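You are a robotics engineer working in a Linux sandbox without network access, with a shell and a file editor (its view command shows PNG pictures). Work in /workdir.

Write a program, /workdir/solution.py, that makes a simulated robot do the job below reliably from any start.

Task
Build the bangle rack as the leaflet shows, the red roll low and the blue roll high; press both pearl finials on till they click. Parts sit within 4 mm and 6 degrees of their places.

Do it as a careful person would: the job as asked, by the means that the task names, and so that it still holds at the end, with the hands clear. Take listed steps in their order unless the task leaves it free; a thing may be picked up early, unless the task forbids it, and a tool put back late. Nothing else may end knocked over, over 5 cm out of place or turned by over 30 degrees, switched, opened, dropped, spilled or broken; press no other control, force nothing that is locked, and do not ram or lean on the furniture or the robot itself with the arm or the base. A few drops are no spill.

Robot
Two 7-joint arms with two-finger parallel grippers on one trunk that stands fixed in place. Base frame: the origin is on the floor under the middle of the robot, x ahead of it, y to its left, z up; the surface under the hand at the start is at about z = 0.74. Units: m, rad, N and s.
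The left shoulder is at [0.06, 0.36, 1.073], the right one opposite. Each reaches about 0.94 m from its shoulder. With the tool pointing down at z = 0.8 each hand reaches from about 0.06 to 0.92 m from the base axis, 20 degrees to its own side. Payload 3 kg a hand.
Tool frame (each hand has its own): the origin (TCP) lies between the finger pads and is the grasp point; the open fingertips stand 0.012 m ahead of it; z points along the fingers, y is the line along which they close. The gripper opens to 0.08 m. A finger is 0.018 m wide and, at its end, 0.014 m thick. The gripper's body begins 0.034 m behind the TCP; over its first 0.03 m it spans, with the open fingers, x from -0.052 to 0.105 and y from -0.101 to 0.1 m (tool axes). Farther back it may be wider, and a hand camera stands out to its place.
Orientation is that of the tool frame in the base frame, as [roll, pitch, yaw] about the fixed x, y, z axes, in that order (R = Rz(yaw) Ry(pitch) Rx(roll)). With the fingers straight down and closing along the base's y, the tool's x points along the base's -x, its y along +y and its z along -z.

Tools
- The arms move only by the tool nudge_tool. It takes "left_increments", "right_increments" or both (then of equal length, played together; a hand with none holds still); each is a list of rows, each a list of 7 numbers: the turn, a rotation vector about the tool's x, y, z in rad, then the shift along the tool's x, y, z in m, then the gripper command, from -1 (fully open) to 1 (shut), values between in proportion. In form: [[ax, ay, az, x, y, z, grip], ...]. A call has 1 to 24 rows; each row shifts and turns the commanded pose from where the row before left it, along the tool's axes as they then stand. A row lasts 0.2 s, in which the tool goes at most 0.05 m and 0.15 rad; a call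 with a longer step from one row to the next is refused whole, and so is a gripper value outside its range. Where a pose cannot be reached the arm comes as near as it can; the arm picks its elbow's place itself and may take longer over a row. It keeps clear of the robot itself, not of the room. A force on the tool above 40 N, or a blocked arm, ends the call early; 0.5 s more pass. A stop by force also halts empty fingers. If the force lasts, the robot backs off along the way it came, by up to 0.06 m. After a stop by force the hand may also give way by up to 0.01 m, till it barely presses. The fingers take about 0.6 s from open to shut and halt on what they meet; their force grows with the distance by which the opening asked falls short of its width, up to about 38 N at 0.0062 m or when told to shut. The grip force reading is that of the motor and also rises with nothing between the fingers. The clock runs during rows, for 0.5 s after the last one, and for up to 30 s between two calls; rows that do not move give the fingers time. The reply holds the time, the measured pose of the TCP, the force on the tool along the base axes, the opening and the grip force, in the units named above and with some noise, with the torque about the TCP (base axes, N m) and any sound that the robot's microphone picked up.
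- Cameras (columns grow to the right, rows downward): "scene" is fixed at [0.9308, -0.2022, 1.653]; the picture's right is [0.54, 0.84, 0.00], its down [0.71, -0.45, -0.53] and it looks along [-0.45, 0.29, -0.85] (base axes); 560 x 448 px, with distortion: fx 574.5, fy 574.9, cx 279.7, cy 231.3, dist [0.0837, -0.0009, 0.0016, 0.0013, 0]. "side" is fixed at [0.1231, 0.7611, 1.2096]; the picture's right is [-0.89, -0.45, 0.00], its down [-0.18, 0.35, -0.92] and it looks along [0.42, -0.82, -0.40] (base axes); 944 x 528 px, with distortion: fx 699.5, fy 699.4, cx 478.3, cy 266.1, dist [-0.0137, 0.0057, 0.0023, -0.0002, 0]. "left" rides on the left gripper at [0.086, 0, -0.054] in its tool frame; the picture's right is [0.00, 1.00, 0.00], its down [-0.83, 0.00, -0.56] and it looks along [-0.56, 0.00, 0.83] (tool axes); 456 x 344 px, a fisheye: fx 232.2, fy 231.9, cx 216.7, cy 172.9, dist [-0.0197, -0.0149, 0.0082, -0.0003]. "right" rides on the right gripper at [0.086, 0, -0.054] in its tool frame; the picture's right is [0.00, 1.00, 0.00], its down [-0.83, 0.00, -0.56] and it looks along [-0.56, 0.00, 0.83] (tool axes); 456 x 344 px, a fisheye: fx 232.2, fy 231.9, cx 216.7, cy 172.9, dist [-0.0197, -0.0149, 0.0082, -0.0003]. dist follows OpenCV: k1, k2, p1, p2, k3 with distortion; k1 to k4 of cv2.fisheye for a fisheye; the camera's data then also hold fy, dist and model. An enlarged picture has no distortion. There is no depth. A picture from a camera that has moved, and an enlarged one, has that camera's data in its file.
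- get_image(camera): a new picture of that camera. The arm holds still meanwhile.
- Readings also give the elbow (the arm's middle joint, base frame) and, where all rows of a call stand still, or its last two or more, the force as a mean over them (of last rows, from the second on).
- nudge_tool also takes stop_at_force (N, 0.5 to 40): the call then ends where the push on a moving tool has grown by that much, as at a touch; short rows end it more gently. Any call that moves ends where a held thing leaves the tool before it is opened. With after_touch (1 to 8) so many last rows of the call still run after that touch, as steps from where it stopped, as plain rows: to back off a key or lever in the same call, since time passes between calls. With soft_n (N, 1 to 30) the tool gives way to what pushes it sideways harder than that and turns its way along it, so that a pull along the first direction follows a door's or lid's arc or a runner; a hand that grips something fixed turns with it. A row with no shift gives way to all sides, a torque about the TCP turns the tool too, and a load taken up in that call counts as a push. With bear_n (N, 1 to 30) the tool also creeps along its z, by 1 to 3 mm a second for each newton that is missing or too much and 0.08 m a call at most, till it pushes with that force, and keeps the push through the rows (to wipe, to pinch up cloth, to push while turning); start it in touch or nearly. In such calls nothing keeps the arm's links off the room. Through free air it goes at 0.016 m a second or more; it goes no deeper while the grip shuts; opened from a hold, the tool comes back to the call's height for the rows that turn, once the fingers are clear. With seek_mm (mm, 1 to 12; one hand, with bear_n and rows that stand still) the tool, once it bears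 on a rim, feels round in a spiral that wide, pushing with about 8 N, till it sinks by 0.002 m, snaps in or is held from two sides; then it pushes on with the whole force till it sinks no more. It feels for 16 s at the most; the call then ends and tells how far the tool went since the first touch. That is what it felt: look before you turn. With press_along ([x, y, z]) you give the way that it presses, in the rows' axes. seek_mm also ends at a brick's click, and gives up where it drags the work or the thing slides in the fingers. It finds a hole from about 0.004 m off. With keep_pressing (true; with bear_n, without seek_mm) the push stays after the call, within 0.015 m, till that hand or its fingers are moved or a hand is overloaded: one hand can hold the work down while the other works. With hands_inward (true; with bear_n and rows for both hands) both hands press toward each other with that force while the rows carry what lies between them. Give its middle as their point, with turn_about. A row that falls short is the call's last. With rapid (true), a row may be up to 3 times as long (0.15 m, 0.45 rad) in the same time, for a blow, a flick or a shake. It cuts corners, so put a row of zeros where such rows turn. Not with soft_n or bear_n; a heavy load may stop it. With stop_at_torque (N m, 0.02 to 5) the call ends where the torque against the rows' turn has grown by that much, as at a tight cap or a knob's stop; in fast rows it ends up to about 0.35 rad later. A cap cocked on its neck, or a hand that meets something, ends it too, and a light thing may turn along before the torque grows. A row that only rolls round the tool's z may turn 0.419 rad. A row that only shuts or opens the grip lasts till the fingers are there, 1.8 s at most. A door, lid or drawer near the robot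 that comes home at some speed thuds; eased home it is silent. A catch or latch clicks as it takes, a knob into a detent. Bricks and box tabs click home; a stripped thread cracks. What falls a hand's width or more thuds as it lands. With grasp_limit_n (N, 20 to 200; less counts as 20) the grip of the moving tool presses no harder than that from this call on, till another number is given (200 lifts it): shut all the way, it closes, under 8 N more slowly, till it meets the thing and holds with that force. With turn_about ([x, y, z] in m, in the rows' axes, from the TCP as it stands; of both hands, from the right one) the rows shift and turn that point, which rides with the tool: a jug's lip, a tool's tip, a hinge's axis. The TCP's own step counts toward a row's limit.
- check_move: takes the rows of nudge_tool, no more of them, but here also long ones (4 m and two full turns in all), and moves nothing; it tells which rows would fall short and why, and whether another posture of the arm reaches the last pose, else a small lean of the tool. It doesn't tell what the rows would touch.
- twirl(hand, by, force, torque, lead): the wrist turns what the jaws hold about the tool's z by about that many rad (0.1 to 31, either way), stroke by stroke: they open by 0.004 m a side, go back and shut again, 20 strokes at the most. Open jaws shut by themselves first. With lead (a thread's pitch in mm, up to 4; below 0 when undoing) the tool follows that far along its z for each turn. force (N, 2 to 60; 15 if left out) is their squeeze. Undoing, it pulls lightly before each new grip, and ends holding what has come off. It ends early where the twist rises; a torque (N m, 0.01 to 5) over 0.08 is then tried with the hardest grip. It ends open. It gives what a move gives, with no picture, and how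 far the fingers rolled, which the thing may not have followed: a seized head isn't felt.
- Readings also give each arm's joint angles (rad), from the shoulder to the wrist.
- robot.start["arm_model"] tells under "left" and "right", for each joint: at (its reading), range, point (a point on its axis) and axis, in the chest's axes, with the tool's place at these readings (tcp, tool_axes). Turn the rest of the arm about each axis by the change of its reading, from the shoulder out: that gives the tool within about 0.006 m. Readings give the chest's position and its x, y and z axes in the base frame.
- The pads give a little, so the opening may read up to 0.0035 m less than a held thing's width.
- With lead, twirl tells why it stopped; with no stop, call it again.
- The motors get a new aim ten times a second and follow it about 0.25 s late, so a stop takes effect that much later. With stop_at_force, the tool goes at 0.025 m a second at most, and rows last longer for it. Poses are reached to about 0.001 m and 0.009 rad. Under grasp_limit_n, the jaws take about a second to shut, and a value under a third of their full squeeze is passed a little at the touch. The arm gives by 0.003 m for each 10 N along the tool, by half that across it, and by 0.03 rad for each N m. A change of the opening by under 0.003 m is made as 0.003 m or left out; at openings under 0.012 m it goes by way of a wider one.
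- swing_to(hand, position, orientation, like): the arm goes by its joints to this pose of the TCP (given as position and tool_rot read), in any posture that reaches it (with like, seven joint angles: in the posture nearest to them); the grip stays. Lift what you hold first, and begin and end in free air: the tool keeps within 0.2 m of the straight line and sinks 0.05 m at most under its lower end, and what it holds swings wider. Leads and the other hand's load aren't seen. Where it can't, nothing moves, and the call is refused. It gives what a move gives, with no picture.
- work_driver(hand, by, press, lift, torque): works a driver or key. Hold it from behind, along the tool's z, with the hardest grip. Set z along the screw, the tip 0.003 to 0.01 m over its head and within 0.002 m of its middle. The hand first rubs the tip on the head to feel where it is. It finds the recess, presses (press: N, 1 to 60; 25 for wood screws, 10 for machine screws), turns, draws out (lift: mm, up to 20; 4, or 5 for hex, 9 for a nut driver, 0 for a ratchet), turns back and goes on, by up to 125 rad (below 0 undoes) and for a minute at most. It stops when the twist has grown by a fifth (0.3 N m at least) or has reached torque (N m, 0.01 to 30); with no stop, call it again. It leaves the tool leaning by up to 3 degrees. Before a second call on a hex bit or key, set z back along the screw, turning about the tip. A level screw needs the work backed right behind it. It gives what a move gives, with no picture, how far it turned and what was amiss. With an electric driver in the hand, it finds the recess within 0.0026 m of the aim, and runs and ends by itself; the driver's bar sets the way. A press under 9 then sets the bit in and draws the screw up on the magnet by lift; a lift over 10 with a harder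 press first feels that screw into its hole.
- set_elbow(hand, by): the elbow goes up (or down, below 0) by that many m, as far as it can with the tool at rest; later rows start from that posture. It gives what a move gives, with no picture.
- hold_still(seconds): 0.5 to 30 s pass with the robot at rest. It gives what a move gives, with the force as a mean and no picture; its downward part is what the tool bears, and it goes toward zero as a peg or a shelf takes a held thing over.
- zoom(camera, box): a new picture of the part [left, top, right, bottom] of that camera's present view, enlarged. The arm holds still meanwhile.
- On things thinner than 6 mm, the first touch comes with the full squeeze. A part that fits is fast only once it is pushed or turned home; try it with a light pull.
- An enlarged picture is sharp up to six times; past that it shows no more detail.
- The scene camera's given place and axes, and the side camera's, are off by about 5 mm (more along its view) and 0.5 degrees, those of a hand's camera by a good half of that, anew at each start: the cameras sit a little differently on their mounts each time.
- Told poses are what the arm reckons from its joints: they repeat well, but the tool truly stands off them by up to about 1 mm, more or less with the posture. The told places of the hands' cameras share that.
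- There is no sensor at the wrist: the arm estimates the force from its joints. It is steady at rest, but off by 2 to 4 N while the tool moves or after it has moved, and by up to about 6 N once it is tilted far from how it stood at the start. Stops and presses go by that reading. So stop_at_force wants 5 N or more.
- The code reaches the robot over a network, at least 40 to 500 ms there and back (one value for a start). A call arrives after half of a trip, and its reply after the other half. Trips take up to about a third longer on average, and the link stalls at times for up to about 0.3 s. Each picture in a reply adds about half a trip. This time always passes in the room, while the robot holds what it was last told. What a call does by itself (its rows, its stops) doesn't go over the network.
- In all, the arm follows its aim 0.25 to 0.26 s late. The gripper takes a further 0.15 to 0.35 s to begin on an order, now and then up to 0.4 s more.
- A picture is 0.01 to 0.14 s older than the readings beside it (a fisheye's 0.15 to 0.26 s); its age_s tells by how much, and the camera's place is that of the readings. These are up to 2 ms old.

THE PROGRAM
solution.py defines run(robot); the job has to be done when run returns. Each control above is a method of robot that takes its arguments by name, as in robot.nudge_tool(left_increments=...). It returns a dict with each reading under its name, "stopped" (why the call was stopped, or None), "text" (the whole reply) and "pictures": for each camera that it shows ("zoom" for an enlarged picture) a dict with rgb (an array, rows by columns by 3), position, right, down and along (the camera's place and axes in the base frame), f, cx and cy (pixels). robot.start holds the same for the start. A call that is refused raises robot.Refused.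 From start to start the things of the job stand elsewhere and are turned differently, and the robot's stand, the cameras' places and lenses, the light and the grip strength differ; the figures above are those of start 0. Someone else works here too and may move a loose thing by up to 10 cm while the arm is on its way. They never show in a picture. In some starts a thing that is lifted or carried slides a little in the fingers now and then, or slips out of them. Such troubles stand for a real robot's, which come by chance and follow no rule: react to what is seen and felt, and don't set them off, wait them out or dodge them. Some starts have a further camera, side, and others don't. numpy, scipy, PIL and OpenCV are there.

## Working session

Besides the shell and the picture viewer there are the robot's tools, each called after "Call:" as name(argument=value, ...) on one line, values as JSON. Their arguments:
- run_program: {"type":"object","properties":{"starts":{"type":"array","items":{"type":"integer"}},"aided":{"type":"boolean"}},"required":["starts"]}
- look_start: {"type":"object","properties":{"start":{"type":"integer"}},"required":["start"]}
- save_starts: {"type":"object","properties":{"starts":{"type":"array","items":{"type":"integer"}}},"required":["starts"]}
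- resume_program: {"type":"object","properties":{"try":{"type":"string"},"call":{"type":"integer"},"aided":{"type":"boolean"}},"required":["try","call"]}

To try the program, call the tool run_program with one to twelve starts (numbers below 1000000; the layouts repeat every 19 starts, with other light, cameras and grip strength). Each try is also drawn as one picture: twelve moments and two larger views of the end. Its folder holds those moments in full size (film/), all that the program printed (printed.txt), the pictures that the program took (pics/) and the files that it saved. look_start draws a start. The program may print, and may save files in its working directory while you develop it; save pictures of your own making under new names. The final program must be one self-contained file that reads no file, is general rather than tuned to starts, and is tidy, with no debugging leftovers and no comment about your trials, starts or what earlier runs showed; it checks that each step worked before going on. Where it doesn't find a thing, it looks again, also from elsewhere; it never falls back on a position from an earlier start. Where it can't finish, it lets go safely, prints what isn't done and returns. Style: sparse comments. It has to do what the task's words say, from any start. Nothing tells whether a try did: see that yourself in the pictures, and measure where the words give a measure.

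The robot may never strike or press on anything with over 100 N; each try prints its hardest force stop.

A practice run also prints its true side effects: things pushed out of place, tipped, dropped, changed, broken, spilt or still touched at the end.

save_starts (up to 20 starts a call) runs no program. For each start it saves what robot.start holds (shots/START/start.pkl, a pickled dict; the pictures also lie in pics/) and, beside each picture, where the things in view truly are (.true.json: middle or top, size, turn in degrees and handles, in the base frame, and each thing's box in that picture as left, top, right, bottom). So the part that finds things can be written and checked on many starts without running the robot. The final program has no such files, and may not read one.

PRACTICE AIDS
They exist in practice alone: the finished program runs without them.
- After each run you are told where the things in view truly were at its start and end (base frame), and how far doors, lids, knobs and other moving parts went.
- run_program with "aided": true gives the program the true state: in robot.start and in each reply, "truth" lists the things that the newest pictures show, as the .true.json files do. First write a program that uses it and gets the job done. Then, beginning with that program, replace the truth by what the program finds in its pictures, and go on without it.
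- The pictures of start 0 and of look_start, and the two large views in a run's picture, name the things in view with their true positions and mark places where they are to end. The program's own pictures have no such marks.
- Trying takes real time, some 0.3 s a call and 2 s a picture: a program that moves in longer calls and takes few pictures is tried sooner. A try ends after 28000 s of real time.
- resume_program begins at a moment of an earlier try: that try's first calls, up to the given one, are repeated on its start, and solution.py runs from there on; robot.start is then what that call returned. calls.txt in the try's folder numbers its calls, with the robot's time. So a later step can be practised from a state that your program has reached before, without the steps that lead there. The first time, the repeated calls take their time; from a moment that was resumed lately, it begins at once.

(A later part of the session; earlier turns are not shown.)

```bash
cd /workdir/dev; cat s3_arm.py
```

```text
# ---------------------------------------------------------------- arms

class Chain:
    """An arm's joints, for choosing postures."""

    def __init__(self, model, chest):
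        self.rest = np.array(model['at'])
        self.low, self.high = np.array(model['range']).T + [[0.12], [-0.12]]
        self.points = apply(chest, model['point'])
        self.axes = unit(np.array(model['axis']) @ chest[:3, :3].T)
        self.tool = chest @ frame(model['tool_axes'], model['tcp'])

    def forward(self, q):
        turns = Rotation.from_rotvec(self.axes * (q - self.rest)[:, None]).as_matrix()
        T, step, points, axes = np.eye(4), np.eye(4), [], []
        for R, p, a in zip(turns, self.points, self.axes):
            points.append(T[:3, :3] @ p + T[:3, 3])
            axes.append(T[:3, :3] @ a)
            step[:3, :3], step[:3, 3] = R, p - R @ p
            T = T @ step
        return T @ self.tool, np.array(points), np.array(axes)

    def spine(self, q):
        """Points along the arm, from its foot to the fingers."""
        tool, joints, _ = self.forward(q)
        corners = [joints[1] - (0, 0, 0.3), *joints[[1, 3, 5, 6]], tool[:3, 3]]
        return np.concatenate([np.linspace(a, b, 6) for a, b in zip(corners, corners[1:])])

    def solve(self, T, swivels=(0.0, 0.35, -0.35)):
        """Joint angles with the elbow up, or None."""
        out = T[:3, 3] - 0.15 * T[:3, 2] - self.points[0]
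        if norm(out) > 0.85:
            return None
        free, middle = [0, 1, 3, 4, 5, 6], (self.low[6] + self.high[6]) / 2
        for swivel in swivels:
            q = np.array([np.arctan2(out[1], out[0]) * self.axes[0, 2], 0.2, swivel, 2.0, 0, 0.9, 0])
            now, _, axes = self.forward(q)
            q[6] = turn_of(T[:3, :3] @ now[:3, :3].T) @ axes[6]
            for _ in range(30):
                now, points, axes = self.forward(q)
                miss = np.concatenate([T[:3, 3] - now[:3, 3], 0.3 * turn_of(T[:3, :3] @ now[:3, :3].T)])
                if norm(miss) < 0.5 * MM:
                    break
                J = np.concatenate([np.cross(axes, now[:3, 3] - points), 0.3 * axes], 1)[free].T
                step = J.T @ np.linalg.solve(J @ J.T + 2e-4 * np.eye(6), miss)
                q[free] += step / max(1, np.abs(step).max() / 0.5)
                q[6] = wrap(q[6] - middle) + middle
            if norm(miss) < 0.5 * MM and (q > self.low).all() and (q < self.high).all() and q[3] > 0.65 and abs(q[4]) < 1.6:
                return q
        return None


class Rig:
    """The link to the robot, with its newest readings."""

    def __init__(self, robot):
        self.robot = robot
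        self.state = dict(robot.start)
        self.scene = Eye('scene', robot.start['pictures']['scene'])
        self.arms = [Arm(self, 'left', 1), Arm(self, 'right', -1)]
        self.settled = False
        self.sounds = []

    def call(self, control, **arguments):
        try:
            reply = getattr(self.robot, control)(**arguments)
        except self.robot.Refused as refusal:
            raise Trouble('%s was refused: %s' % (control, refusal))
        if 'left_position' in reply:
            self.state.update(reply)
        self.sounds += [line for line in reply['text'].splitlines() if line.startswith('heard')]
        return reply

    def settle(self, seconds=0.5):
        self.call('hold_still', seconds=seconds)
        self.settled = True
        for arm in self.arms:
            arm.correct_aim()

    def picture(self, eye, box=None):
        if not self.settled:
            self.settle()
        if box is None:
            picture = self.call('get_image', camera=eye.name)['pictures'][eye.name]
        else:
            picture = self.call('zoom', camera=eye.name, box=[int(v) for v in box])['pictures']['zoom']
        hands, told = Boxes(), None
        for arm in self.arms:
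            if arm.eye is eye:
                told = arm.told @ arm.camera_in_tool
            hands += gripper(arm.width, camera=arm.eye is not eye).at(arm.tool)
        return View(eye, picture, hands, told)

    def close_up(self, eye, camera, points, least):
        """An enlarged picture that holds the points; camera is the eye's present pose."""
        q = lens(eye.first, apply(inv(camera), np.reshape(points, (-1, 3))))
        size = np.array(eye.first['rgb'].shape[1::-1])
        middle = np.clip((q.min(0) + q.max(0)) / 2, least / 2, size - least / 2)
        half = np.maximum((q.max(0) - q.min(0)) / 2 + 3, least / 2)
        return self.picture(eye, [*np.maximum(middle - half, 0), *np.minimum(middle + half, size)])


class Arm:
    def __init__(self, rig, name, side):
        self.rig, self.name, self.side = rig, name, side
        self.eye = Eye(name, rig.state['pictures'][name])
        self.aim, self.doubt, self.in_air = None, None, False
        self.lose_aim()
        self.camera_in_tool = inv(self.told) @ told_pose(self.eye.first)
        self.chain = Chain(rig.state['arm_model'][name], frame(rig.state['chest axes'], rig.state['chest position']))
        self.rest = hand_pose((0.42, 0.38 * side, BOARD_HEIGHT + 0.33))
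        self.spine_at_rest = self.chain.spine(self.chain.solve(self.rest))
        self.squeeze = -1.0
        self.parked = False

    def read(self, what):
        return self.rig.state[self.name + '_' + what]

    @property
    def told(self):
        T = np.eye(4)
        T[:3, :3], T[:3, 3] = Rotation.from_euler('xyz', self.read('tool_rot')).as_matrix(), self.read('position')
        return T

    @property
    def tool(self):
        return inv(self.eye.board) @ self.told

    @property
    def goal(self):
        return inv(self.eye.board) @ self.aim

    @property
    def width(self):
        return self.read('width')

    @property
    def force(self):
        return np.array(self.read('contact_force'))

    def sight(self):
        """How an error of the whole commanded path shows at the tool."""
        H = np.eye(6)
        H[:3, 3:] = np.cross(np.eye(3), self.aim[:3, 3]).T
        return H

    def lose_aim(self):
        self.aim = self.told
        back = inv(self.sight())
        self.doubt = back @ np.diag([1.5 * MM] * 3 + [0.006] * 3) ** 2 @ back.T
        self.in_air = False

    def correct_aim(self):
        """The robot does not tell its commanded pose, so it is filtered from the readings at rest."""
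        if not self.in_air or self.astray():
            return
        self.in_air = False
        H = self.sight()
        off = np.concatenate([self.told[:3, 3] - self.aim[:3, 3], turn_of(self.told @ inv(self.aim))])
        gain = self.doubt @ H.T @ inv(H @ self.doubt @ H.T + np.diag([0.5 * MM] * 3 + [0.004] * 3) ** 2)
        self.aim = pose6(gain @ off) @ self.aim
        self.doubt = self.doubt - gain @ H @ self.doubt + np.diag([0.05 * MM] * 3 + [1e-4] * 3) ** 2

    def camera_at(self, T):
        return T @ self.camera_in_tool @ self.eye.mount

    def viewpoint(self, target, yaw, elevation, distance, aside=0.0):
        """The hand's pose from which its camera looks along yaw and down at the target."""
        ray = np.array([np.cos(yaw) * np.cos(elevation), np.sin(yaw) * np.cos(elevation), -np.sin(elevation)])
        T = hand_pose((0, 0, 0), yaw + aside, (0, max(elevation - 1.05, 0) + min(elevation - 0.7, 0)))
        return pose(target - distance * ray - self.camera_at(T)[:3, 3]) @ T

    def look(self, points=None, least=60):
        if points is None:
            return self.rig.picture(self.eye)
        return self.rig.close_up(self.eye, self.camera_at(self.tool), points, least)

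    def coordinates(self, T):
        """Place, yaw and lean of a pose, with the yaw counted within the wrist's range."""
        M = T @ inv(DOWN)
        q = Rotation.from_matrix(M[:3, :3]).as_quat()
        yaw = 2 * np.arctan2(q[2], q[3])
        lean = turn_of(placed(0, 0, 0, -yaw) @ M)[:2]
        middle = self.easy_yaw(T[:3, 3])
        return np.array([*T[:3, 3], middle + wrap(yaw - middle), *lean])

    def easy_yaw(self, p):
        out = p - apply(inv(self.eye.board), self.chain.points[0])
        return np.arctan2(out[1], out[0]) - 0.8 * self.side

    def twist(self, T):
        return abs(self.coordinates(T)[3] - self.easy_yaw(T[:3, 3]))

    def path(self, start, targets, step, turn):
        poses = []
        a = self.coordinates(start)
        for target in targets:
            b = self.coordinates(target)
            n = int(max(1, np.ceil(norm(b[:3] - a[:3]) / step), np.ceil(norm(b[3:] - a[3:]) / turn)))
            poses += [hand_pose(c[:3], c[3], c[4:]) for c in np.linspace(a, b, n + 1)[1:]]
            a = b
        return poses

    def rows(self, poses):
        steps = [inv(a) @ b for a, b in zip([self.goal] + poses, poses)]
        return [[float(v) for v in (*turn_of(s), *s[:3, 3], self.squeeze)] for s in steps]

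    def posture(self, T):
        return self.chain.solve(self.eye.board @ T)

    def swing(self, T):
        """By the joints to a pose high over the work, which also brings the elbow back up."""
        q, aim = self.posture(T), self.eye.board @ T
        if q is None:
            return self.go(T)
        self.rig.settled = self.parked = False
        try:
            reply = self.rig.call('swing_to', hand=self.name, position=aim[:3, 3].tolist(), like=q.tolist(),
                                  orientation=Rotation.from_matrix(aim[:3, :3]).as_euler('xyz').tolist())
        except Trouble:
            return self.go(T)
        self.lose_aim()
        if reply['stopped']:
            raise Trouble('the %s arm was stopped: %s' % (self.name, reply['stopped']))

    def send(self, rows, **options):
        self.rig.settled = self.parked = False
        return self.rig.call('nudge_tool', **{self.name + '_increments': rows}, **options)

    def move(self, *targets, step=0.035, turn=0.14, **options):
        """Through the targets; gives the reason if the move was stopped."""
        poses = self.path(self.goal, targets, step, turn)
        for i in range(0, len(poses), 24):
            part = poses[i:i + 24]
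            reply = self.send(self.rows(part), **options)
            self.in_air = False
            if reply['stopped']:
                self.stopped_on([self.aim] + [self.eye.board @ T for T in part], reply['stopped'])
                return reply['stopped']
            self.aim = self.eye.board @ part[-1]
        return None

    def stopped_on(self, poses, reason):
        line = poses[-1][:3, 3] - poses[0][:3, 3]
        straight = norm(turn_of(inv(poses[0]) @ poses[-1])) < 0.02 and norm(line) > MM
        if straight and "row's line" in reason:
            line = unit(line)
            self.aim = pose(line * (line @ (self.told[:3, 3] - self.aim[:3, 3]))) @ self.aim
            self.doubt[:3, :3] += np.outer(line, line) * MM ** 2
            if not self.astray():
                return
        self.lose_aim()

    def astray(self):
        off = inv(self.aim) @ self.told
        return norm(off[:3, 3]) > 3 * MM or norm(turn_of(off)) > 0.025

    def go(self, *targets, **options):
        """A move through free air that has to arrive."""
        for _ in range(3):
            stop = self.move(*targets, **options)
            if stop:
                raise Trouble('the %s hand was stopped: %s' % (self.name, stop))
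            self.in_air = True
            if self.astray():
                self.rig.settle()
            if not self.astray():
                return
            self.lose_aim()
            targets = targets[-1:]
        raise OutOfReach('the %s hand does not reach its aim' % self.name)

    def push(self, T, force):
        """Slowly toward a pose; tells whether a force stopped the hand."""
        return self.move(T, step=2.5 * MM, stop_at_force=force) is not None

    def touch(self, T, force):
        """As push, but since the force reading drifts, a stop counts only once a further push gains nothing."""
        for _ in range(4):
            before = self.told[:3, 3]
            if not self.push(T, force):
                return False
            if norm(self.told[:3, 3] - before) < 1.5 * MM:
                break
        return True

    def jaws(self, width, **options):
        self.squeeze = float(np.clip(1 - width / 0.04, -1, 1))
        self.send([[0.0] * 6 + [self.squeeze]], **options)
        return self.width

    def seek(self, force, radius):
        """Presses down and feels round for the hole."""
        self.send([[0.0] * 6 + [self.squeeze]] * 2, bear_n=force, seek_mm=radius / MM,
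                  press_along=(-self.tool[2, :3]).tolist())
        self.lose_aim()

    def rise(self):
        if self.goal[2, 3] < HIGH - 5 * MM:
            self.go(raised(self.goal, HIGH - self.goal[2, 3]))
        if tilt_of(self.goal) > 0.9:
            c = self.coordinates(self.goal)
            self.go(hand_pose(c[:3], c[3], c[4:] / 2))

    def park(self):
        if not self.parked:
            self.rise()
            self.swing(inv(self.eye.board) @ self.rest)
            self.parked = True

    def calibrate(self):
        """Finds the camera's mount and the board's place from several sides of the plinth."""
        views = []
        for x, y, z, yaw, lean in ((0, 0.06, 0.2, 0, 0), (0, -0.06, 0.2, 0, 0), (-0.03, 0, 0.21, -3.0, 0),
                                   (-0.03, 0, 0.2, -1.5, 0), (0, 0.1, 0.21, -1.5, -0.5)):
            self.go(hand_pose((x, y * self.side, z), yaw * self.side, (0, lean)))
            if not views:
                grid = np.arange(-0.05, 0.05, 0.002)
                score, shift = match_board(self.look(), grid, grid, np.radians([-3, 0, 3]))
                if score < 0.5:
                    raise Trouble('the plinth is not where the scene camera saw it')
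                self.eye.board = self.eye.board @ shift
            views.append(self.look(PLINTH.points * [1.15, 1.1, 1]))
        self.fit_mount(views, 0.01, 9 * MM)
        self.jaws(0)
        spot = hand_pose((0, 0, PLINTH_TOP + TIP), -PI / 2 * self.side)
        self.go(raised(spot, 0.19), raised(spot, 0.03))
        if not self.touch(raised(spot, -0.025), 6):
            raise Trouble('the %s hand does not feel the plinth' % self.name)
        self.rig.settle()
        rise = pose((0, 0, self.tool[2, 3] - spot[2, 3] + 0.3 * MM * max(0.0, self.force[2])))
        self.go(raised(spot, 0.19))
        self.eye.board = self.eye.board @ rise
        self.eye.mount = inv(self.camera_in_tool) @ inv(rise) @ self.camera_in_tool @ self.eye.mount
        return self.fit_mount(views, 0.02 * MM, 2 * MM)

    def fit_mount(self, views, height_doubt, reach):
        board = self.eye.board
        now = np.concatenate([np.zeros(6), self.eye.mount[:3, 3], turn_of(self.eye.mount)])
        terms = [(v, PLINTH, lambda x, C=inv(v.told) @ board: inv(pose6(x[6:])) @ C @ pose6(x[:6]), Boxes())
                 for v in views]
        fit = Fit(terms, [.01, .01, height_doubt, .0007, .0007, .03] + [.004] * 3 + [.007] * 3, reaches_from(reach), now)
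        if fit.share < 0.6:
            raise Trouble('the %s camera does not make out the plinth' % self.name)
        self.eye.board, self.eye.mount = board @ pose6(fit.x[:6]), pose6(fit.x[6:])
        return fit
```

```bash
cd /workdir/dev; cat s4_parts.py
```

```text
# ---------------------------------------------------------------- the parts

YAWS = np.arange(24) * PI / 12
HOLDERS = [placed(0.04, 0.15 * s, 0, yaw) for s in (1, -1) for yaw in (0, PI)]
TABLE_SPOTS = [(x, s * y) for s in (1, -1) for x, y in ((-0.03, 0.38), (0.08, 0.38))]


class Part:
    """goals: its poses in the rack; entry: how far it sinks in there; slack: how far off it may sit;
    play: how much wider than it the jaws open to let go."""
    view_elevations, view_distance, most_tilt = [(0.9, 1.1)], 0.27, 0.8
    twins = [np.eye(4)]
    loose_sigma = [0.01, 0.01, 0.01, 0.15, 0.1, 0.1]

    def __init__(self, name):
        self.name = name
        self.pose, self.last = None, np.zeros(3)
        self.done = False
        self.failed_grasps = []
        self.missed_at = np.full(3, np.inf)

    @property
    def boxes(self):
        return Boxes() if self.pose is None else self.shape.boxes.at(self.pose)

    @property
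    def points(self):
        return apply(self.pose, self.shape.points)

    @property
    def middle(self):
        return self.points.mean(0)

    def lose(self):
        if self.pose is not None:
            self.last = self.middle
        self.pose, self.done = None, False

    def width_in(self, hands):
        return np.full(np.shape(hands)[:-2], self.thickness)

    def prepared(self, view):
        return view

    def view_cost(self, ray):
        return abs(ray @ self.pose[:3, 0]) ** 2

    def fit(self, views, guess, sigma, reach, blockers):
        return fit_part(views, self.shape, guess, sigma, reach, blockers, self.shape.points.mean(0))

    def follow(self, view, blockers, reach):
        """Corrects the pose from a picture; tells whether the part is about where it was thought to be."""
        fit = self.fit([self.prepared(view)], self.pose, self.sigma, reach, blockers)
        self.share = fit.share
        if fit.share < 0.55 or fit.count < 20:
            return False
        self.pose = fit.pose
        return True

    def make_out(self, views, guesses, blockers, clutter, alike, least):
        """Fits the guesses and, if they fit poorly, whatever shows the part's colour."""
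        def merit(fit):
            return fit.count * (fit.share - 0.3) * np.exp(-2 * norm(fit.pose[:3, 3] - self.last))

        prepared = [self.prepared(view) for view in views]
        fits = [self.fit(prepared, T, self.sigma, 6 * MM, blockers) for T in guesses]
        fits = [fit for fit in fits if fit.count > 20]
        if max([fit.share for fit in fits], default=0) < 0.8:
            found = hunt(self.shape, [Evidence(view, self.colour, clutter, alike) for view in views])
            fits += [self.fit(prepared, T @ twin, self.loose_sigma, 4 * MM, blockers) for T in found for twin in self.twins]
        fits = [fit for fit in fits if fit.count > 20 and fit.share > least]
        if fits:
            self.pose, self.share = max(fits, key=merit).pose, max(fits, key=merit).share
        return bool(fits)

    def in_hand(self, view, tool, blockers):
        """Corrects the pose of the held part, which may have slid or swung in the fingers."""
        view, pinch = self.prepared(view), tool @ pose((0, 0, 0.6 * TIP))

        def fits_from(swings, sigma):
            for slid, swing in product(self.slides, swings):
                guess = raised(self.pose, -slid)
                fit = fit_group([view], [(self.shape, guess)], pinch, sigma, 3 * MM, blockers, (0, 0, 0, *swing, 0))
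                fit.pose = fit.motion @ guess
                yield fit.share - 2 * norm(fit.pose[:3, 3] - self.pose[:3, 3]) - 0.2 * norm(fit.x[3:]), fit

        fits = list(fits_from([(0, 0)], self.hand_sigma))
        if max(fit.share for _, fit in fits) < 0.85:
            fits += fits_from(self.swings, self.swing_sigma)
        fit = max(fits, key=lambda f: f[0])[1]
        self.share = fit.share
        if fit.share > 0.5:
            self.pose = fit.pose
        return fit.share > 0.5

    def off(self, goals):
        """How far the part's far points are from the nearest of these poses."""
        return min(norm(apply(T, self.shape.points) - self.points, axis=1).max() for T in goals)


class Plate(Part):
    """It is taken by its faces or, where it has fallen flat, across its edges."""
    most_tilt = 1.6
    swings = list(product((0, 0.14, -0.14, 0.28, -0.28), (0, 0.12, -0.12)))
    swing_sigma = [0.006, 0.0015, 0.012, 0.12, 0.15, 0.04]

    def width_in(self, hands):
        return np.where(np.abs(hands[..., :3, 1] @ self.pose[:3, 1]) > 0.7, self.thickness, self.breadth)

    def view_cost(self, ray):
        return 1 - (ray @ self.pose[:3, 1]) ** 2

    def edge_holds(self, middle, closing, leans):
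        """(cost, hand) in the part's frame, from either face and to several depths."""
        holds = []
        for face, way, lean, (cost, depth) in product((1, -1), (1, -1), leans, ((1.0, -0.7), (0.5, 2), (0, 6))):
            up, across = np.array([0, face, 0]), way * np.array(closing)
            height = TIP * np.cos(lean) + 9 * MM * abs(np.sin(lean)) - self.thickness / 2 - depth * MM
            holds.append((cost + 2, frame([np.cross(across, up), across, up], middle) @ hand_pose((0, 0, height), 0, (0, lean))))
        return holds

    def grasps(self):
        costs, hands = [np.array(column) for column in zip(*self.holds())]
        openings = self.width_in(self.pose @ hands) + self.play
        return [(cost, self.pose @ hand, opening) for cost, hand, opening in zip(costs, hands, openings)
                if tilt_of(self.pose @ hand) < 0.85 and gripper(opening).clearance(hand, self.shape.boxes) > 0.5 * MM]

    def flat_rests(self, yaws):
        """Flat on the table with its top toward one of the yaws, or overturned so far that it falls flat."""
        middle = pose(-self.shape.points.mean(0))
        lays = [(cost, pose(r=(0, tilt, 0)) @ placed(0, 0, 0, face * PI / 2) @ middle)
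                for cost, tilt in ((5, PI / 2), (8, PI - 0.5)) for face in (1, -1)]
        return [(cost, placed(x, y, TABLE - self.shape.boxes.lowest(T), yaw * np.sign(y)) @ T)
                for x, y in TABLE_SPOTS for yaw in yaws for cost, T in lays]


class End(Plate):
    shape, colour, thickness, breadth, play = END, 'wood', 8 * MM, 50 * MM, 22 * MM
    entry, slack, sunk = TAB, 6 * MM, 8 * MM
    sigma = [0.005, 0.003, 0.002, 0.03, 0.02, 0.02]
    hand_sigma = [0.004, 0.001, 0.012, 0.005, 0.04, 0.005]
    slides = np.arange(0, 36, 7) * MM

    def __init__(self, name, side):
        super().__init__(name)
        self.side = side
        self.goals = [placed(0, SLOT_Y * side, SEAT)]
        self.homes = [T for T in HOLDERS if T[1, 3] * side > 0]
        self.last = self.homes[0][:3, 3]

    def holds(self):
        holds = [(cost, hand_pose((x, 0, z), 0, (0, lean)))
                 for cost, x, z, lean in ((0, 0.027, 0.1035, -0.2), (0.8, 0.024, 0.111, 0), (1.3, 0.012, 0.111, 0))]
        if self.pose[2, 2] < 0.97:
            spots = np.array([(27, 103), (52, 112), (-10, 85), (-42, 62), (-42, 35), (52, 75), (52, 35), (0, 15)]) * MM
            holds += [(2, hand_pose((x, 0, z), yaw, (0, lean))) for x, z in spots for yaw in (0, PI) for lean in YAWS]
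            for middle in ((0.045, 0, 0.1255), (0, 0, 0.0075)):
                holds += self.edge_holds(middle, (1, 0, 0), (-0.3, 0, 0.25, 0.5, 0.7))
        return holds

    def resting_places(self):
        return [(0, T) for T in HOLDERS] + self.flat_rests(YAWS[::2])


class Rail(Plate):
    shape, colour, thickness, breadth, play = RAIL, 'pink', 4 * MM, 28 * MM, 16 * MM
    entry, slack, sunk = 2 * RAIL_NOTCH, 4 * MM, 8 * MM
    sigma = [0.005, 0.003, 0.002, 0.04, 0.01, 0.02]
    hand_sigma = [0.001, 0.001, 0.01, 0.005, 0.04, 0.005]
    slides = np.arange(0, 22, 7) * MM
    twins = [np.eye(4), pose((0, 0, 0.028), (PI, 0, 0))]
    goals = [placed(0, 0, SEAT + RAIL_FLOOR - RAIL_NOTCH, yaw) for yaw in (-PI / 2, PI / 2)]
    homes = [placed(-0.11, 0, 0, yaw) for yaw in (-PI / 2, PI / 2)]

    def holds(self):
        holds = [(30 * z + 20 * abs(x - 0.012), hand_pose((0, 0, z), yaw) @ pose((x, 0, 0)))
                 for z in (0.016, 0.019, 0.022) for x in (0.012, 0, -0.012, 0.04, -0.04) for yaw in (0, PI)]
        if self.pose[2, 2] < 0.97:
            holds += [(2, pose((0, 0, 0.028), (PI, 0, 0)) @ hand) for _, hand in holds]
            for x in (0, 0.025, -0.025, 0.05, -0.05):
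                holds += [(cost + 20 * abs(x), hand) for cost, hand in self.edge_holds((x, 0, 0.014), (0, 0, 1), (-0.25, 0, 0.4))]
        return holds

    def resting_places(self):
        """In its holder or, to get at its faces, leaning in the notches of the blue roll."""
        x, floor = ROLL_NOTCH['blue']
        leaning = [(2, pose((x - 2.3 * MM * way, y, SEAT + floor + MM), (0, 0.35 * way, 0)) @ placed(0, 0, 0, yaw))
                   for way in (1, -1) for y in (0.012, -0.012) for yaw in (-PI / 2, PI / 2)]
        return [(0, T) for T in self.homes] + leaning + self.flat_rests(YAWS[::2])


class BangleRoll(Part):
    shape, thickness, play = ROLL, 2 * ROLL_R, 10 * MM
    entry, slack, sunk = 22 * MM, 4.5 * MM, 6 * MM
    sigma = [0.01, 0.01, 0.004, 1e-6, 0.08, 0.1]
    loose_sigma = [0.01, 0.01, 0.01, 1e-6, 0.1, 0.1]
    hand_sigma = [0.005, 0.001, 0.004, 1e-6, 0.06, 0.01]
    swing_sigma = [0.008, 0.001, 0.006, 1e-6, 0.2, 0.02]
    slides = [0, 7 * MM]
    swings = [(0, pitch) for pitch in (0.1, -0.1, 0.22, -0.22, 0.35, -0.35)]
    spins = [pose(r=(0, 0, yaw)) @ pose(r=(spin, 0, 0)) for yaw in (0, PI) for spin in np.radians(np.arange(-80, 81, 5))]
    homes = []

    def __init__(self, colour):
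        super().__init__(colour + ' roll')
        self.colour = colour
        x, floor = ROLL_NOTCH[colour]
        self.goals = [placed(x, 0, SEAT + floor + AXLE_R, PI / 2) @ spin for spin in self.spins]

    def prepared(self, view):
        return flattened(view, self.colour)

    def off(self, goals):
        tips = np.array([[AXLE_HALF, 0, 0], [-AXLE_HALF, 0, 0]])
        return min(norm(apply(T, tips[::way]) - apply(self.pose, tips), axis=1).max() for T in goals for way in (1, -1))

    def grasps(self):
        along = self.pose[:3, 0]
        across = unit(np.cross([0, 0, 1], along))
        self.pose = frame([along, across, np.cross(along, across)], self.pose[:3, 3])
        return [(25 * abs(x) + abs(lean) + 80 * back + 30 * (0.05 - opening),
                 self.pose @ hand_pose((x, 0, 0), yaw, (lean, 0)) @ pose((0, 0, MM - back)), opening)
                for x in np.arange(-0.048, 0.049, 0.012) for yaw in (0, PI) for lean in np.arange(-0.6, 0.61, 0.2)
                for back in (0, 0.004, 0.008) for opening in (0.05, 0.038)]

    def resting_places(self):
        places = ((0.02, 0.235, 0.017), (-0.02, 0.195, ROLL_R), (0, 0.33, TABLE + ROLL_R), (0, 0.41, TABLE + ROLL_R))
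        return [(0, placed(x, s * y, z) @ spin) for s in (1, -1) for x, y, z in places for spin in self.spins[::2]]


class Finial(Part):
    """It stands on its flat, or lies still with its hole at one of a few tilts."""
    shape, thickness, play = PEARL, 2 * PEARL_R, 12 * MM
    entry, slack, sunk = 8 * MM, 5 * MM, 4 * MM
    view_elevations, view_distance = [(1.5, 1.3, 1.1), (0.8, 0.62, 1.0)], 0.22
    steady_tilts = np.radians([78, 120, 143, 180])

    def __init__(self):
        super().__init__('finial')
        self.goals = []
        self.hunch = np.zeros(3)

    @property
    def tilt(self):
        return np.arccos(np.clip(self.pose[2, 2], -1, 1))

    def lay(self, middle, hole=(0, 0, -1)):
        tilt = np.arccos(-hole[2])
        steady = self.steady_tilts[np.abs(self.steady_tilts - tilt).argmin()]
        tilt = steady if abs(steady - tilt) < 0.25 else tilt
        self.pose = placed(*middle, np.arctan2(hole[1], hole[0])) @ pose(r=(0, -tilt, 0))

    def view_cost(self, ray):
        return 2.5 * ray @ self.hunch

    def follow(self, view, blockers, reach):
        middle = find_ball(view, self.middle, reach + 4 * MM, blockers)
        if middle is None:
            return False
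        eye = view.place
        shift = eye + (middle - eye) * (self.middle[2] - eye[2]) / (middle[2] - eye[2]) - self.middle
        self.pose = pose(shift) @ self.pose
        return norm(shift) < 3 * MM

    def in_hand(self, view, tool, blockers):
        about, sigma = frame(tool[:3, :3].T, self.middle), [0.003, 0.0004, 0.004, 1e-6, 1e-6, 1e-6]
        fits = [fit_group([view], [(PEARL, self.pose)], about, sigma, 1.5 * MM, blockers, (0, 0, z * MM, 0, 0, 0))
                for z in (0, 2.5, -2.5, 5, -5, 7.5)]
        fit = max(fits, key=lambda f: f.share - 20 * norm(f.x[:3]))
        self.share = fit.share
        if fit.share > 0.5:
            self.pose = fit.motion @ self.pose
        return fit.share > 0.5

    def off(self, goals):
        return min([norm(T[:3, 3] - self.middle) for T in goals], default=np.inf)

    def grasps(self):
        if self.tilt > 0.3:
            way = np.arctan2(-self.pose[1, 2], -self.pose[0, 2]) if self.tilt < 3.1 else YAWS
            return (self.grasps_at(np.append(way, way + PI), np.radians([0, -12, 12, -23, 23, 33, 42]), 0.5)
                    + [(cost + 1, T, w) for cost, T, w in self.grasps_at(YAWS, (0, 0.25, -0.25), 2)])
        return self.grasps_at(YAWS, (0, 0.17, -0.17, 0.35, -0.35), 2)

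    def grasps_at(self, yaws, leans, lean_cost):
        height, out = min(self.middle[2] - surface_at(self.middle), PEARL_R), []
        for lean in leans:
            depth = min(TIP - (height - 1.3 * MM - 8 * MM * abs(np.sin(lean))) / np.cos(lean), 9 * MM)
            out += [(lean_cost * abs(lean) + 150 * abs(x) + 40 * (0.034 - opening),
                     hand_pose(self.middle, yaw, (0, lean)) @ pose((x, 0, -d)), opening)
                    for d in {depth, 8.5 * MM if self.tilt > 0.3 else depth}
                    for yaw in yaws for x in (0, 0.003, -0.003) for opening in (0.034, 0.025)]
        return out

    def resting_places(self):
        """Near enough to upright to drop on its flat or, where there is room to turn it further, at a steady tilt."""
        table = [(x, s * y) for s in (1, -1) for x, y in ((-0.03, 0.35), (0.05, 0.39))]
        board = [(x, s * y) for s in (1, -1) for x, y in ((-0.06, 0.19), (-0.095, 0.225), (0.02, 0.235))]
        upright = [(4 * tilt ** 2, tilt) for tilt in np.radians([0, 11, 21] if self.tilt > 0.3 else [0])]
        steady = [(3 + 2 * tilt, tilt) for tilt in self.steady_tilts if tilt < self.tilt + 0.3]
        if self.tilt > 0.3 and not steady:
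            steady = [(6, self.tilt)]
        return [(cost, placed(x, y, surface_at((x, y)) + min(PEARL_R, PEARL_FLAT + 4.2 * MM * tilt), yaw)
                 @ pose(r=(0, -tilt, 0)))
                for spots, tilts, yaws in ((table + board, upright, YAWS[::2]), (table, steady, (PI / 2, -PI / 2)))
                for x, y in spots for cost, tilt in tilts for yaw in yaws]
```

```bash
cd /workdir/dev; sed -n 1,330p s5_job.py
```

```text
# ---------------------------------------------------------------- planning

def way_out(hands):
    """Poses on the hand's way to and from these: back along the fingers, and straight up."""
    steps = [(0, 0.012), (0, APPROACH), (0.003, 0), (0.04, APPROACH), (0.1, APPROACH)]
    return [raised(hands, up) @ pose((0, 0, -back)) for up, back in steps + [(up, 0) for up in np.arange(0.02, HIGH, 0.04)]]


def room_costs(hands, openings, obstacles):
    """A cost for how tight it is for the open hand to get to each pose and away; inf where it can't."""
    costs = np.full(len(hands), np.inf)
    for opening in set(openings):
        body, i = gripper(opening), np.flatnonzero(openings == opening)
        i = i[body.clearance(hands[i], obstacles, 2 * MM) > -0.6 * MM]
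        gap = body.clearance(way_out(hands[i]), obstacles, 5 * MM).min(0)
        costs[i] = np.where(gap > 0.3 * MM, 3 * np.clip(1 - gap / (4 * MM), 0, 1) ** 1.5, np.inf)
    return costs


def tight_grasps(middle, obstacles, opening=0.024):
    """Grasps on a finial in a narrow place: for each yaw, the one with the most room that a random search finds."""
    random, span = np.random.default_rng(1), np.array([PI / 24, 0.2, 0.75, 5 * MM, 2.5 * MM])
    grasps = []
    for yaw in YAWS:
        best = np.zeros(5)
        for spread in (1, 0.5, 0.25, 0.1):
            tries = np.clip(best + spread * span * random.uniform(-1, 1, (50, 5)), -span, span)
            tries[0] = best
            hands = np.array([hand_pose(middle, yaw + t[0], t[1:3]) @ pose((t[3], 0, t[4] - 7.5 * MM)) for t in tries])
            ways = [hands, hands @ pose((0, 0, -0.012)), raised(hands, 0.02), raised(hands, 0.1)]
            gaps = gripper(opening).clearance(ways, obstacles, 3 * MM).min(0)
            costs = 0.5 + np.abs(tries) @ [0, 3, 1, 150, 0] - 100 * tries[:, 4]
            k = np.argmin(costs - 1500 * gaps)
            best = tries[k]
        grasps.append((costs[k], hands[k], opening))
    return grasps


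def way_round(a, b):
    """Places to pass with a finial, so that it would not fall into the rack."""
    front = [np.array([-0.125, y]) for y in (0.14 * np.sign(a[1]), 0.14 * np.sign(b[1]))]
    beside = [np.array([b[0], 0.15 * np.sign(b[1])])] if b[2] > 0.1 else []
    for vias in (beside, front[1:] + beside, front + beside):
        corners = np.array([a[:2], *vias, beside[0] if beside else b[:2]])
        line = np.concatenate([np.linspace(p, q, 20) for p, q in zip(corners, corners[1:])])
        if not (np.abs(line) < (0.075, 0.105)).all(1).any():
            return vias
    return beside


class Plan:
    def __init__(self, cost, arm, hand, opening, goal):
        self.cost, self.arm, self.hand, self.opening, self.goal = cost, arm, hand, opening, goal


def strain(arm, hand):
    """A cost for how awkward a pose is for the arm; inf where it is out of reach or too near the other arm."""
    q = arm.posture(hand)
    above = None if q is None else arm.posture(raised(hand, max(0.06, HIGH - hand[2, 3])))
    if above is None:
        return np.inf
    other = next(other for other in arm.rig.arms if other is not arm)
    apart = min(norm(arm.chain.spine(joints)[:, None] - other.spine_at_rest, axis=2).min() for joints in (q, above))
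    if apart < 0.245:
        return np.inf
    return (0.6 * max(0, arm.twist(hand) - 1.7) + 2 * max(0, 1.0 - q[3]) + max(0, 0.4 - q[5])
            + 6 * max(0, 0.33 - apart) + 2 * max(0, -hand[1, 3] * arm.side))


def open_grasps(part, grasps, obstacles):
    """Those of the (cost, hand's pose, opening) grasps that have room."""
    if not grasps:
        return []
    costs, hands, openings = [np.array(column) for column in zip(*grasps)]
    costs = costs + room_costs(hands, openings, obstacles)
    for failed in part.failed_grasps:
        costs += 1.5 * (np.abs(hands - failed)[:, :3].max(1) < [0.3, 0.3, 0.3, 0.008]).all(1)
    return [grasp for grasp in zip(costs, hands, openings) if np.isfinite(grasp[0])]


def best_plan(arms, part, grasps, goals, obstacles):
    """The best way to move the part with one of the grasps to one of the (cost, pose) goals, or None."""
    if not (grasps and goals):
        return None
    costs, hands, openings = [np.array(column) for column in zip(*grasps)]
    extras, goals = [np.array(column) for column in zip(*goals)]
    moves = goals @ inv(part.pose)
    puts = moves[None] @ hands[:, None]
    turns = np.arccos(np.clip((np.trace(moves, axis1=1, axis2=2) - 2) / 2, -1, 1))
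    totals = costs[:, None] + extras + 0.5 * tilt_of(puts) + 0.15 * turns + norm(goals[:, :3, 3] - part.middle, axis=1)
    releases = part.width_in(hands) + part.play
    i, j = np.nonzero((tilt_of(puts) < part.most_tilt) & (gripper(releases.min()).lowest(puts) > TABLE - 0.6 * MM))
    order = np.argsort(totals[i, j])[:6000]
    best, bound, strains = None, np.inf, {}

    def known_strain(arm, T):
        key = arm.name, tuple(np.round(T[:3] * [8, 8, 8, 100]).ravel())
        if key not in strains:
            strains[key] = strain(arm, T)
        return strains[key]

    for first in range(0, len(order), 150):
        a, b = i[order[first:first + 150]], j[order[first:first + 150]]
        if totals[a[0], b[0]] >= bound:
            break
        for total, g, k in zip(totals[a, b] + room_costs(puts[a, b], releases[a], obstacles), a, b):
            for arm in arms:
                if total < bound and total + known_strain(arm, hands[g]) < bound:
                    cost = total + known_strain(arm, hands[g]) + known_strain(arm, puts[g, k])
                    if cost < bound:
                        best, bound = Plan(cost, arm, hands[g], openings[g], goals[k]), cost - 0.05
    return best


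# ---------------------------------------------------------------- the job

class Job:
    def __init__(self, robot):
        self.rig = Rig(robot)
        self.arms = self.rig.arms
        self.ends = [End('left end', 1), End('right end', -1)]
        self.rail = Rail('tie rail')
        self.rolls = [BangleRoll('red'), BangleRoll('blue')]
        self.finials = [Finial(), Finial()]
        self.parts = self.ends + [self.rail] + self.rolls + self.finials
        self.leaflet = LEAFLET.at(placed(0.17, 0, TABLE))
        self.held, self.grip, self.overviews = None, None, []

    def others(self, *without):
        return sum((part.boxes for part in self.parts if part not in without), Boxes())

    def obstacles(self, *without):
        return self.others(*without) + self.leaflet + FIXTURES + PLINTH.boxes + BOARD.boxes + GROUND

    # moving

    def use(self, arm):
        for other in self.arms:
            if other is not arm:
                other.park()
        return arm

    def free_way(self, arm, start, targets, body, obstacles, margin):
        poses = arm.path(start, targets, 0.012, 0.1)
        return body.clearance(poses, obstacles, margin * 1.01).min() >= margin

    def travel(self, arm, T):
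        """The empty hand goes to a pose that is open from above."""
        self.use(arm)
        way = arm.coordinates(T) - arm.coordinates(arm.goal)
        short = norm(way[:2]) < 0.22 and abs(way[3]) < 1.2
        if short and self.free_way(arm, arm.goal, [T], gripper(arm.width), self.obstacles(), 0.012):
            return arm.go(T)
        arm.rise()
        above = raised(T, max(0, HIGH - T[2, 3]))
        arm.swing(above)
        if above[2, 3] > T[2, 3]:
            arm.go(T)

    def carry(self, arm, part, T, vias):
        """The held part goes to a pose, no higher than it needs to with room for a slide in the fingers."""
        load = part.shape.boxes.at(inv(arm.tool) @ part.pose)
        body, obstacles = gripper(arm.width) + load, self.obstacles(part)
        at, poses = arm.goal, []
        for xy, lowest in [(xy, at[2, 3]) for xy in vias] + [(T[:2, 3], max(at[2, 3], T[2, 3]))]:
            to = pose((*(xy - T[:2, 3]), 0)) @ T
            lowest = max(lowest, at[2, 3])
            for z in np.arange(lowest, lowest + 0.3, 0.01):
                a, b = raised(at, z - at[2, 3]), raised(to, z - to[2, 3])
                if all(self.free_way(arm, raised(a, -sag), [raised(b, -sag)], boxes, obstacles, 4 * MM)
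                       for boxes, sag in ((load, SAG), (body, 0))) and \
                        body.clearance([raised(b, up) for up in (0.03, 0.06, 0.1, 0.14)], obstacles).min() > 4 * MM:
                    break
            poses += [a, b]
            at = b
        arm.go(*poses, T, step=0.025, turn=0.12)

    # looking

    def find_board(self):
        for arm in self.arms:
            arm.eye.board = placed(0, 0, BOARD_HEIGHT)
            arm.park()
        scene = self.rig.scene
        scene.board = placed(0, 0, BOARD_HEIGHT)
        view = self.rig.picture(scene)
        score, T = match_board(view, np.arange(0.3, 0.8, 0.004), np.arange(-0.3, 0.3, 0.004), np.radians(np.arange(-40, 41, 4)))
        if score < 0.5:
            raise Trouble('the work board is not in sight')
        for eye in [scene] + [arm.eye for arm in self.arms]:
            eye.board = eye.board @ T

    def go_to_look(self, arm, T):
        try:
            if self.use(arm).width < 0.075:
                arm.rise()
                arm.jaws(0.08)
            self.travel(arm, T)
        except OutOfReach:
            return False
        return True

    def overview(self, p, points=None):
        """A picture from high over a place, by the arm on that side; a wide one unless points are given."""
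        ways = (1.45, -0.3), (1.3, -0.3), (1.3, -1.0), (1.15, -0.5), (1.0, -0.5), (1.45, -2.0)
        for arm, (elevation, yaw) in product(sorted(self.arms, key=lambda arm: -arm.side * p[1]), ways):
            T = arm.viewpoint(np.array([p[0], p[1], 0]), yaw * arm.side, elevation, 0.33)
            T = raised(T, max(0, HIGH - T[2, 3]))
            if strain(arm, T) < 1 and self.go_to_look(arm, T):
                return arm.look(points)
        return None

    def calibrate(self, arm):
        self.use(arm).calibrate()
        views = [self.overview((x, y * arm.side)) for x, y in ((0.04, 0.07), (-0.03, 0.3))]
        self.overviews += [view for view in views if view]

    def survey(self):
        views = self.overviews
        for end in self.ends:
            end.pose = end.homes[0]
        for part in self.parts[:3]:
            self.spot(part, views)
        score, T = find_leaflet(views, self.others())
        if score > 0.08:
            self.leaflet = LEAFLET.at(T)
        for part in self.parts:
            if part.pose is None:
                self.search(part, views)

    def make_out(self, part, views, guesses, least):
        clutter = self.others(part) + FIXTURES
        alike = self.leaflet + clutter if isinstance(part, End) else self.leaflet
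        return part.make_out(views, guesses, self.obstacles(part), clutter, alike, least)

    def spot(self, part, views):
        """A first pose for a part from wide pictures."""
        part.pose = None
        if not isinstance(part, Finial):
            return self.make_out(part, views, part.goals[:1] + part.homes, 0.35 if part in self.rolls else 0.5)
        for p in likely_spots(views, self.obstacles(part))[:4]:
            part.pose = pose(p)
            if self.study(part):
                return True
        part.pose = None
        return False

    def search(self, part, views=()):
        """Looks for a part in the given pictures, then from over its last place and over all the table."""
        part.lose()
        if views and self.spot(part, views):
            return
        places = [(x, y) for x, side in ((0.1, 0.0), (-0.12, 0.12), (0.1, 0.22), (-0.05, 0.38), (0.15, 0.42))
                  for y in {side, -side}]
        for p in [part.last[:2]] + sorted(places, key=lambda p: norm(p - part.last[:2])):
            view = self.overview(p)
            if view and self.spot(part, [view]):
                return
        raise Trouble('the %s is not to be found' % part.name)

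    def viewpoints(self, part, rays):
        """(arm, pose, ray) for clear looks at the part from a new side, the best first."""
        obstacles, blockers, body = self.obstacles(), self.obstacles(part), gripper(0.08)
        points, middle, options = part.points[::max(1, len(part.points) // 40)], part.middle, []
        elevations = part.view_elevations[min(len(rays), len(part.view_elevations) - 1)]
        for arm, yaw, (rank, elevation) in product(self.arms, YAWS, enumerate(elevations)):
            T = arm.viewpoint(middle, yaw, elevation, part.view_distance)
            eye = arm.camera_at(T)[:3, 3]
            ray = unit(middle - eye)
            apart = min([norm(ray - other) for other in rays], default=2)
            hidden = blockers.hide(points + (eye - points) * 0.015, eye).mean()
            if apart > 0.3 and hidden < 0.4:
                cost = (3 * hidden + 0.5 * rank + part.view_cost(ray) + 2 * max(0, 0.85 - apart) + 0.5 * arm.parked
                        + 0.1 * arm.twist(T) + 0.5 * norm(T[:3, 3] - arm.goal[:3, 3]) + 4 * max(0, -arm.side * T[1, 3]))
                options += [(cost + 0.3 * abs(aside), arm, yaw, elevation, aside, ray) for aside in (0, 0.6, -0.6)]
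        for _, arm, yaw, elevation, aside, ray in sorted(options, key=lambda o: o[0]):
            T = arm.viewpoint(middle, yaw, elevation, part.view_distance, aside)
            column = [raised(T, up) for up in np.arange(0, max(0.01, HIGH - T[2, 3]), 0.04)]
            if body.clearance(column, obstacles).min() > 0.015 and max(strain(arm, T), strain(arm, column[-1])) < 0.7:
                yield arm, T, ray

    def close_look(self, part, rays):
        for arm, T, ray in islice(self.viewpoints(part, rays), 0, 24, 8):
            if self.go_to_look(arm, T):
                rays.append(ray)
                return arm.look(part.middle + (part.points - part.middle) * 1.1, 44)
        return None

    def study(self, part):
        """Close looks from several sides, till two agree; tells whether the part is there."""
        if isinstance(part, Finial):
            return self.study_finial(part)
        views, rays = [], []
        while len(views) < 4:
            view, before = self.close_look(part, rays), part.pose
            if view is None:
                break
            views.append(view)
            if not self.make_out(part, views[-2:], [before], 0.5):
                return False
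            if len(views) > 1 and part.off([before]) < 8 * MM:
                break
        return bool(views)

    def study_finial(self, part):
        """Finds its middle and the way its hole faces; from above, only a standing one is plain and round."""
        sightings, rays, blockers = [], [], self.obstacles(part)
        part.hunch = np.zeros(3)
        while len(rays) < 5:
            view = self.close_look(part, rays)
            if view is None:
                break
            middle = find_ball(view, part.middle, 16 * MM if len(sightings) < 2 else 7 * MM, blockers)
            if middle is None:
                if len(rays) > 2 * len(sightings):
                    return False
                continue
            sightings.append((view, middle))
            p, miss = meeting(sightings)
            if miss > 3 * MM:
                return False
            part.lay(p)
            if len(sightings) < 2:
                continue
            hole, plainness = find_hole(sightings, blockers)
            part.hunch = hole * (plainness > 0.12)
            if plainness > 0.33:
                part.lay(p, hole)
```

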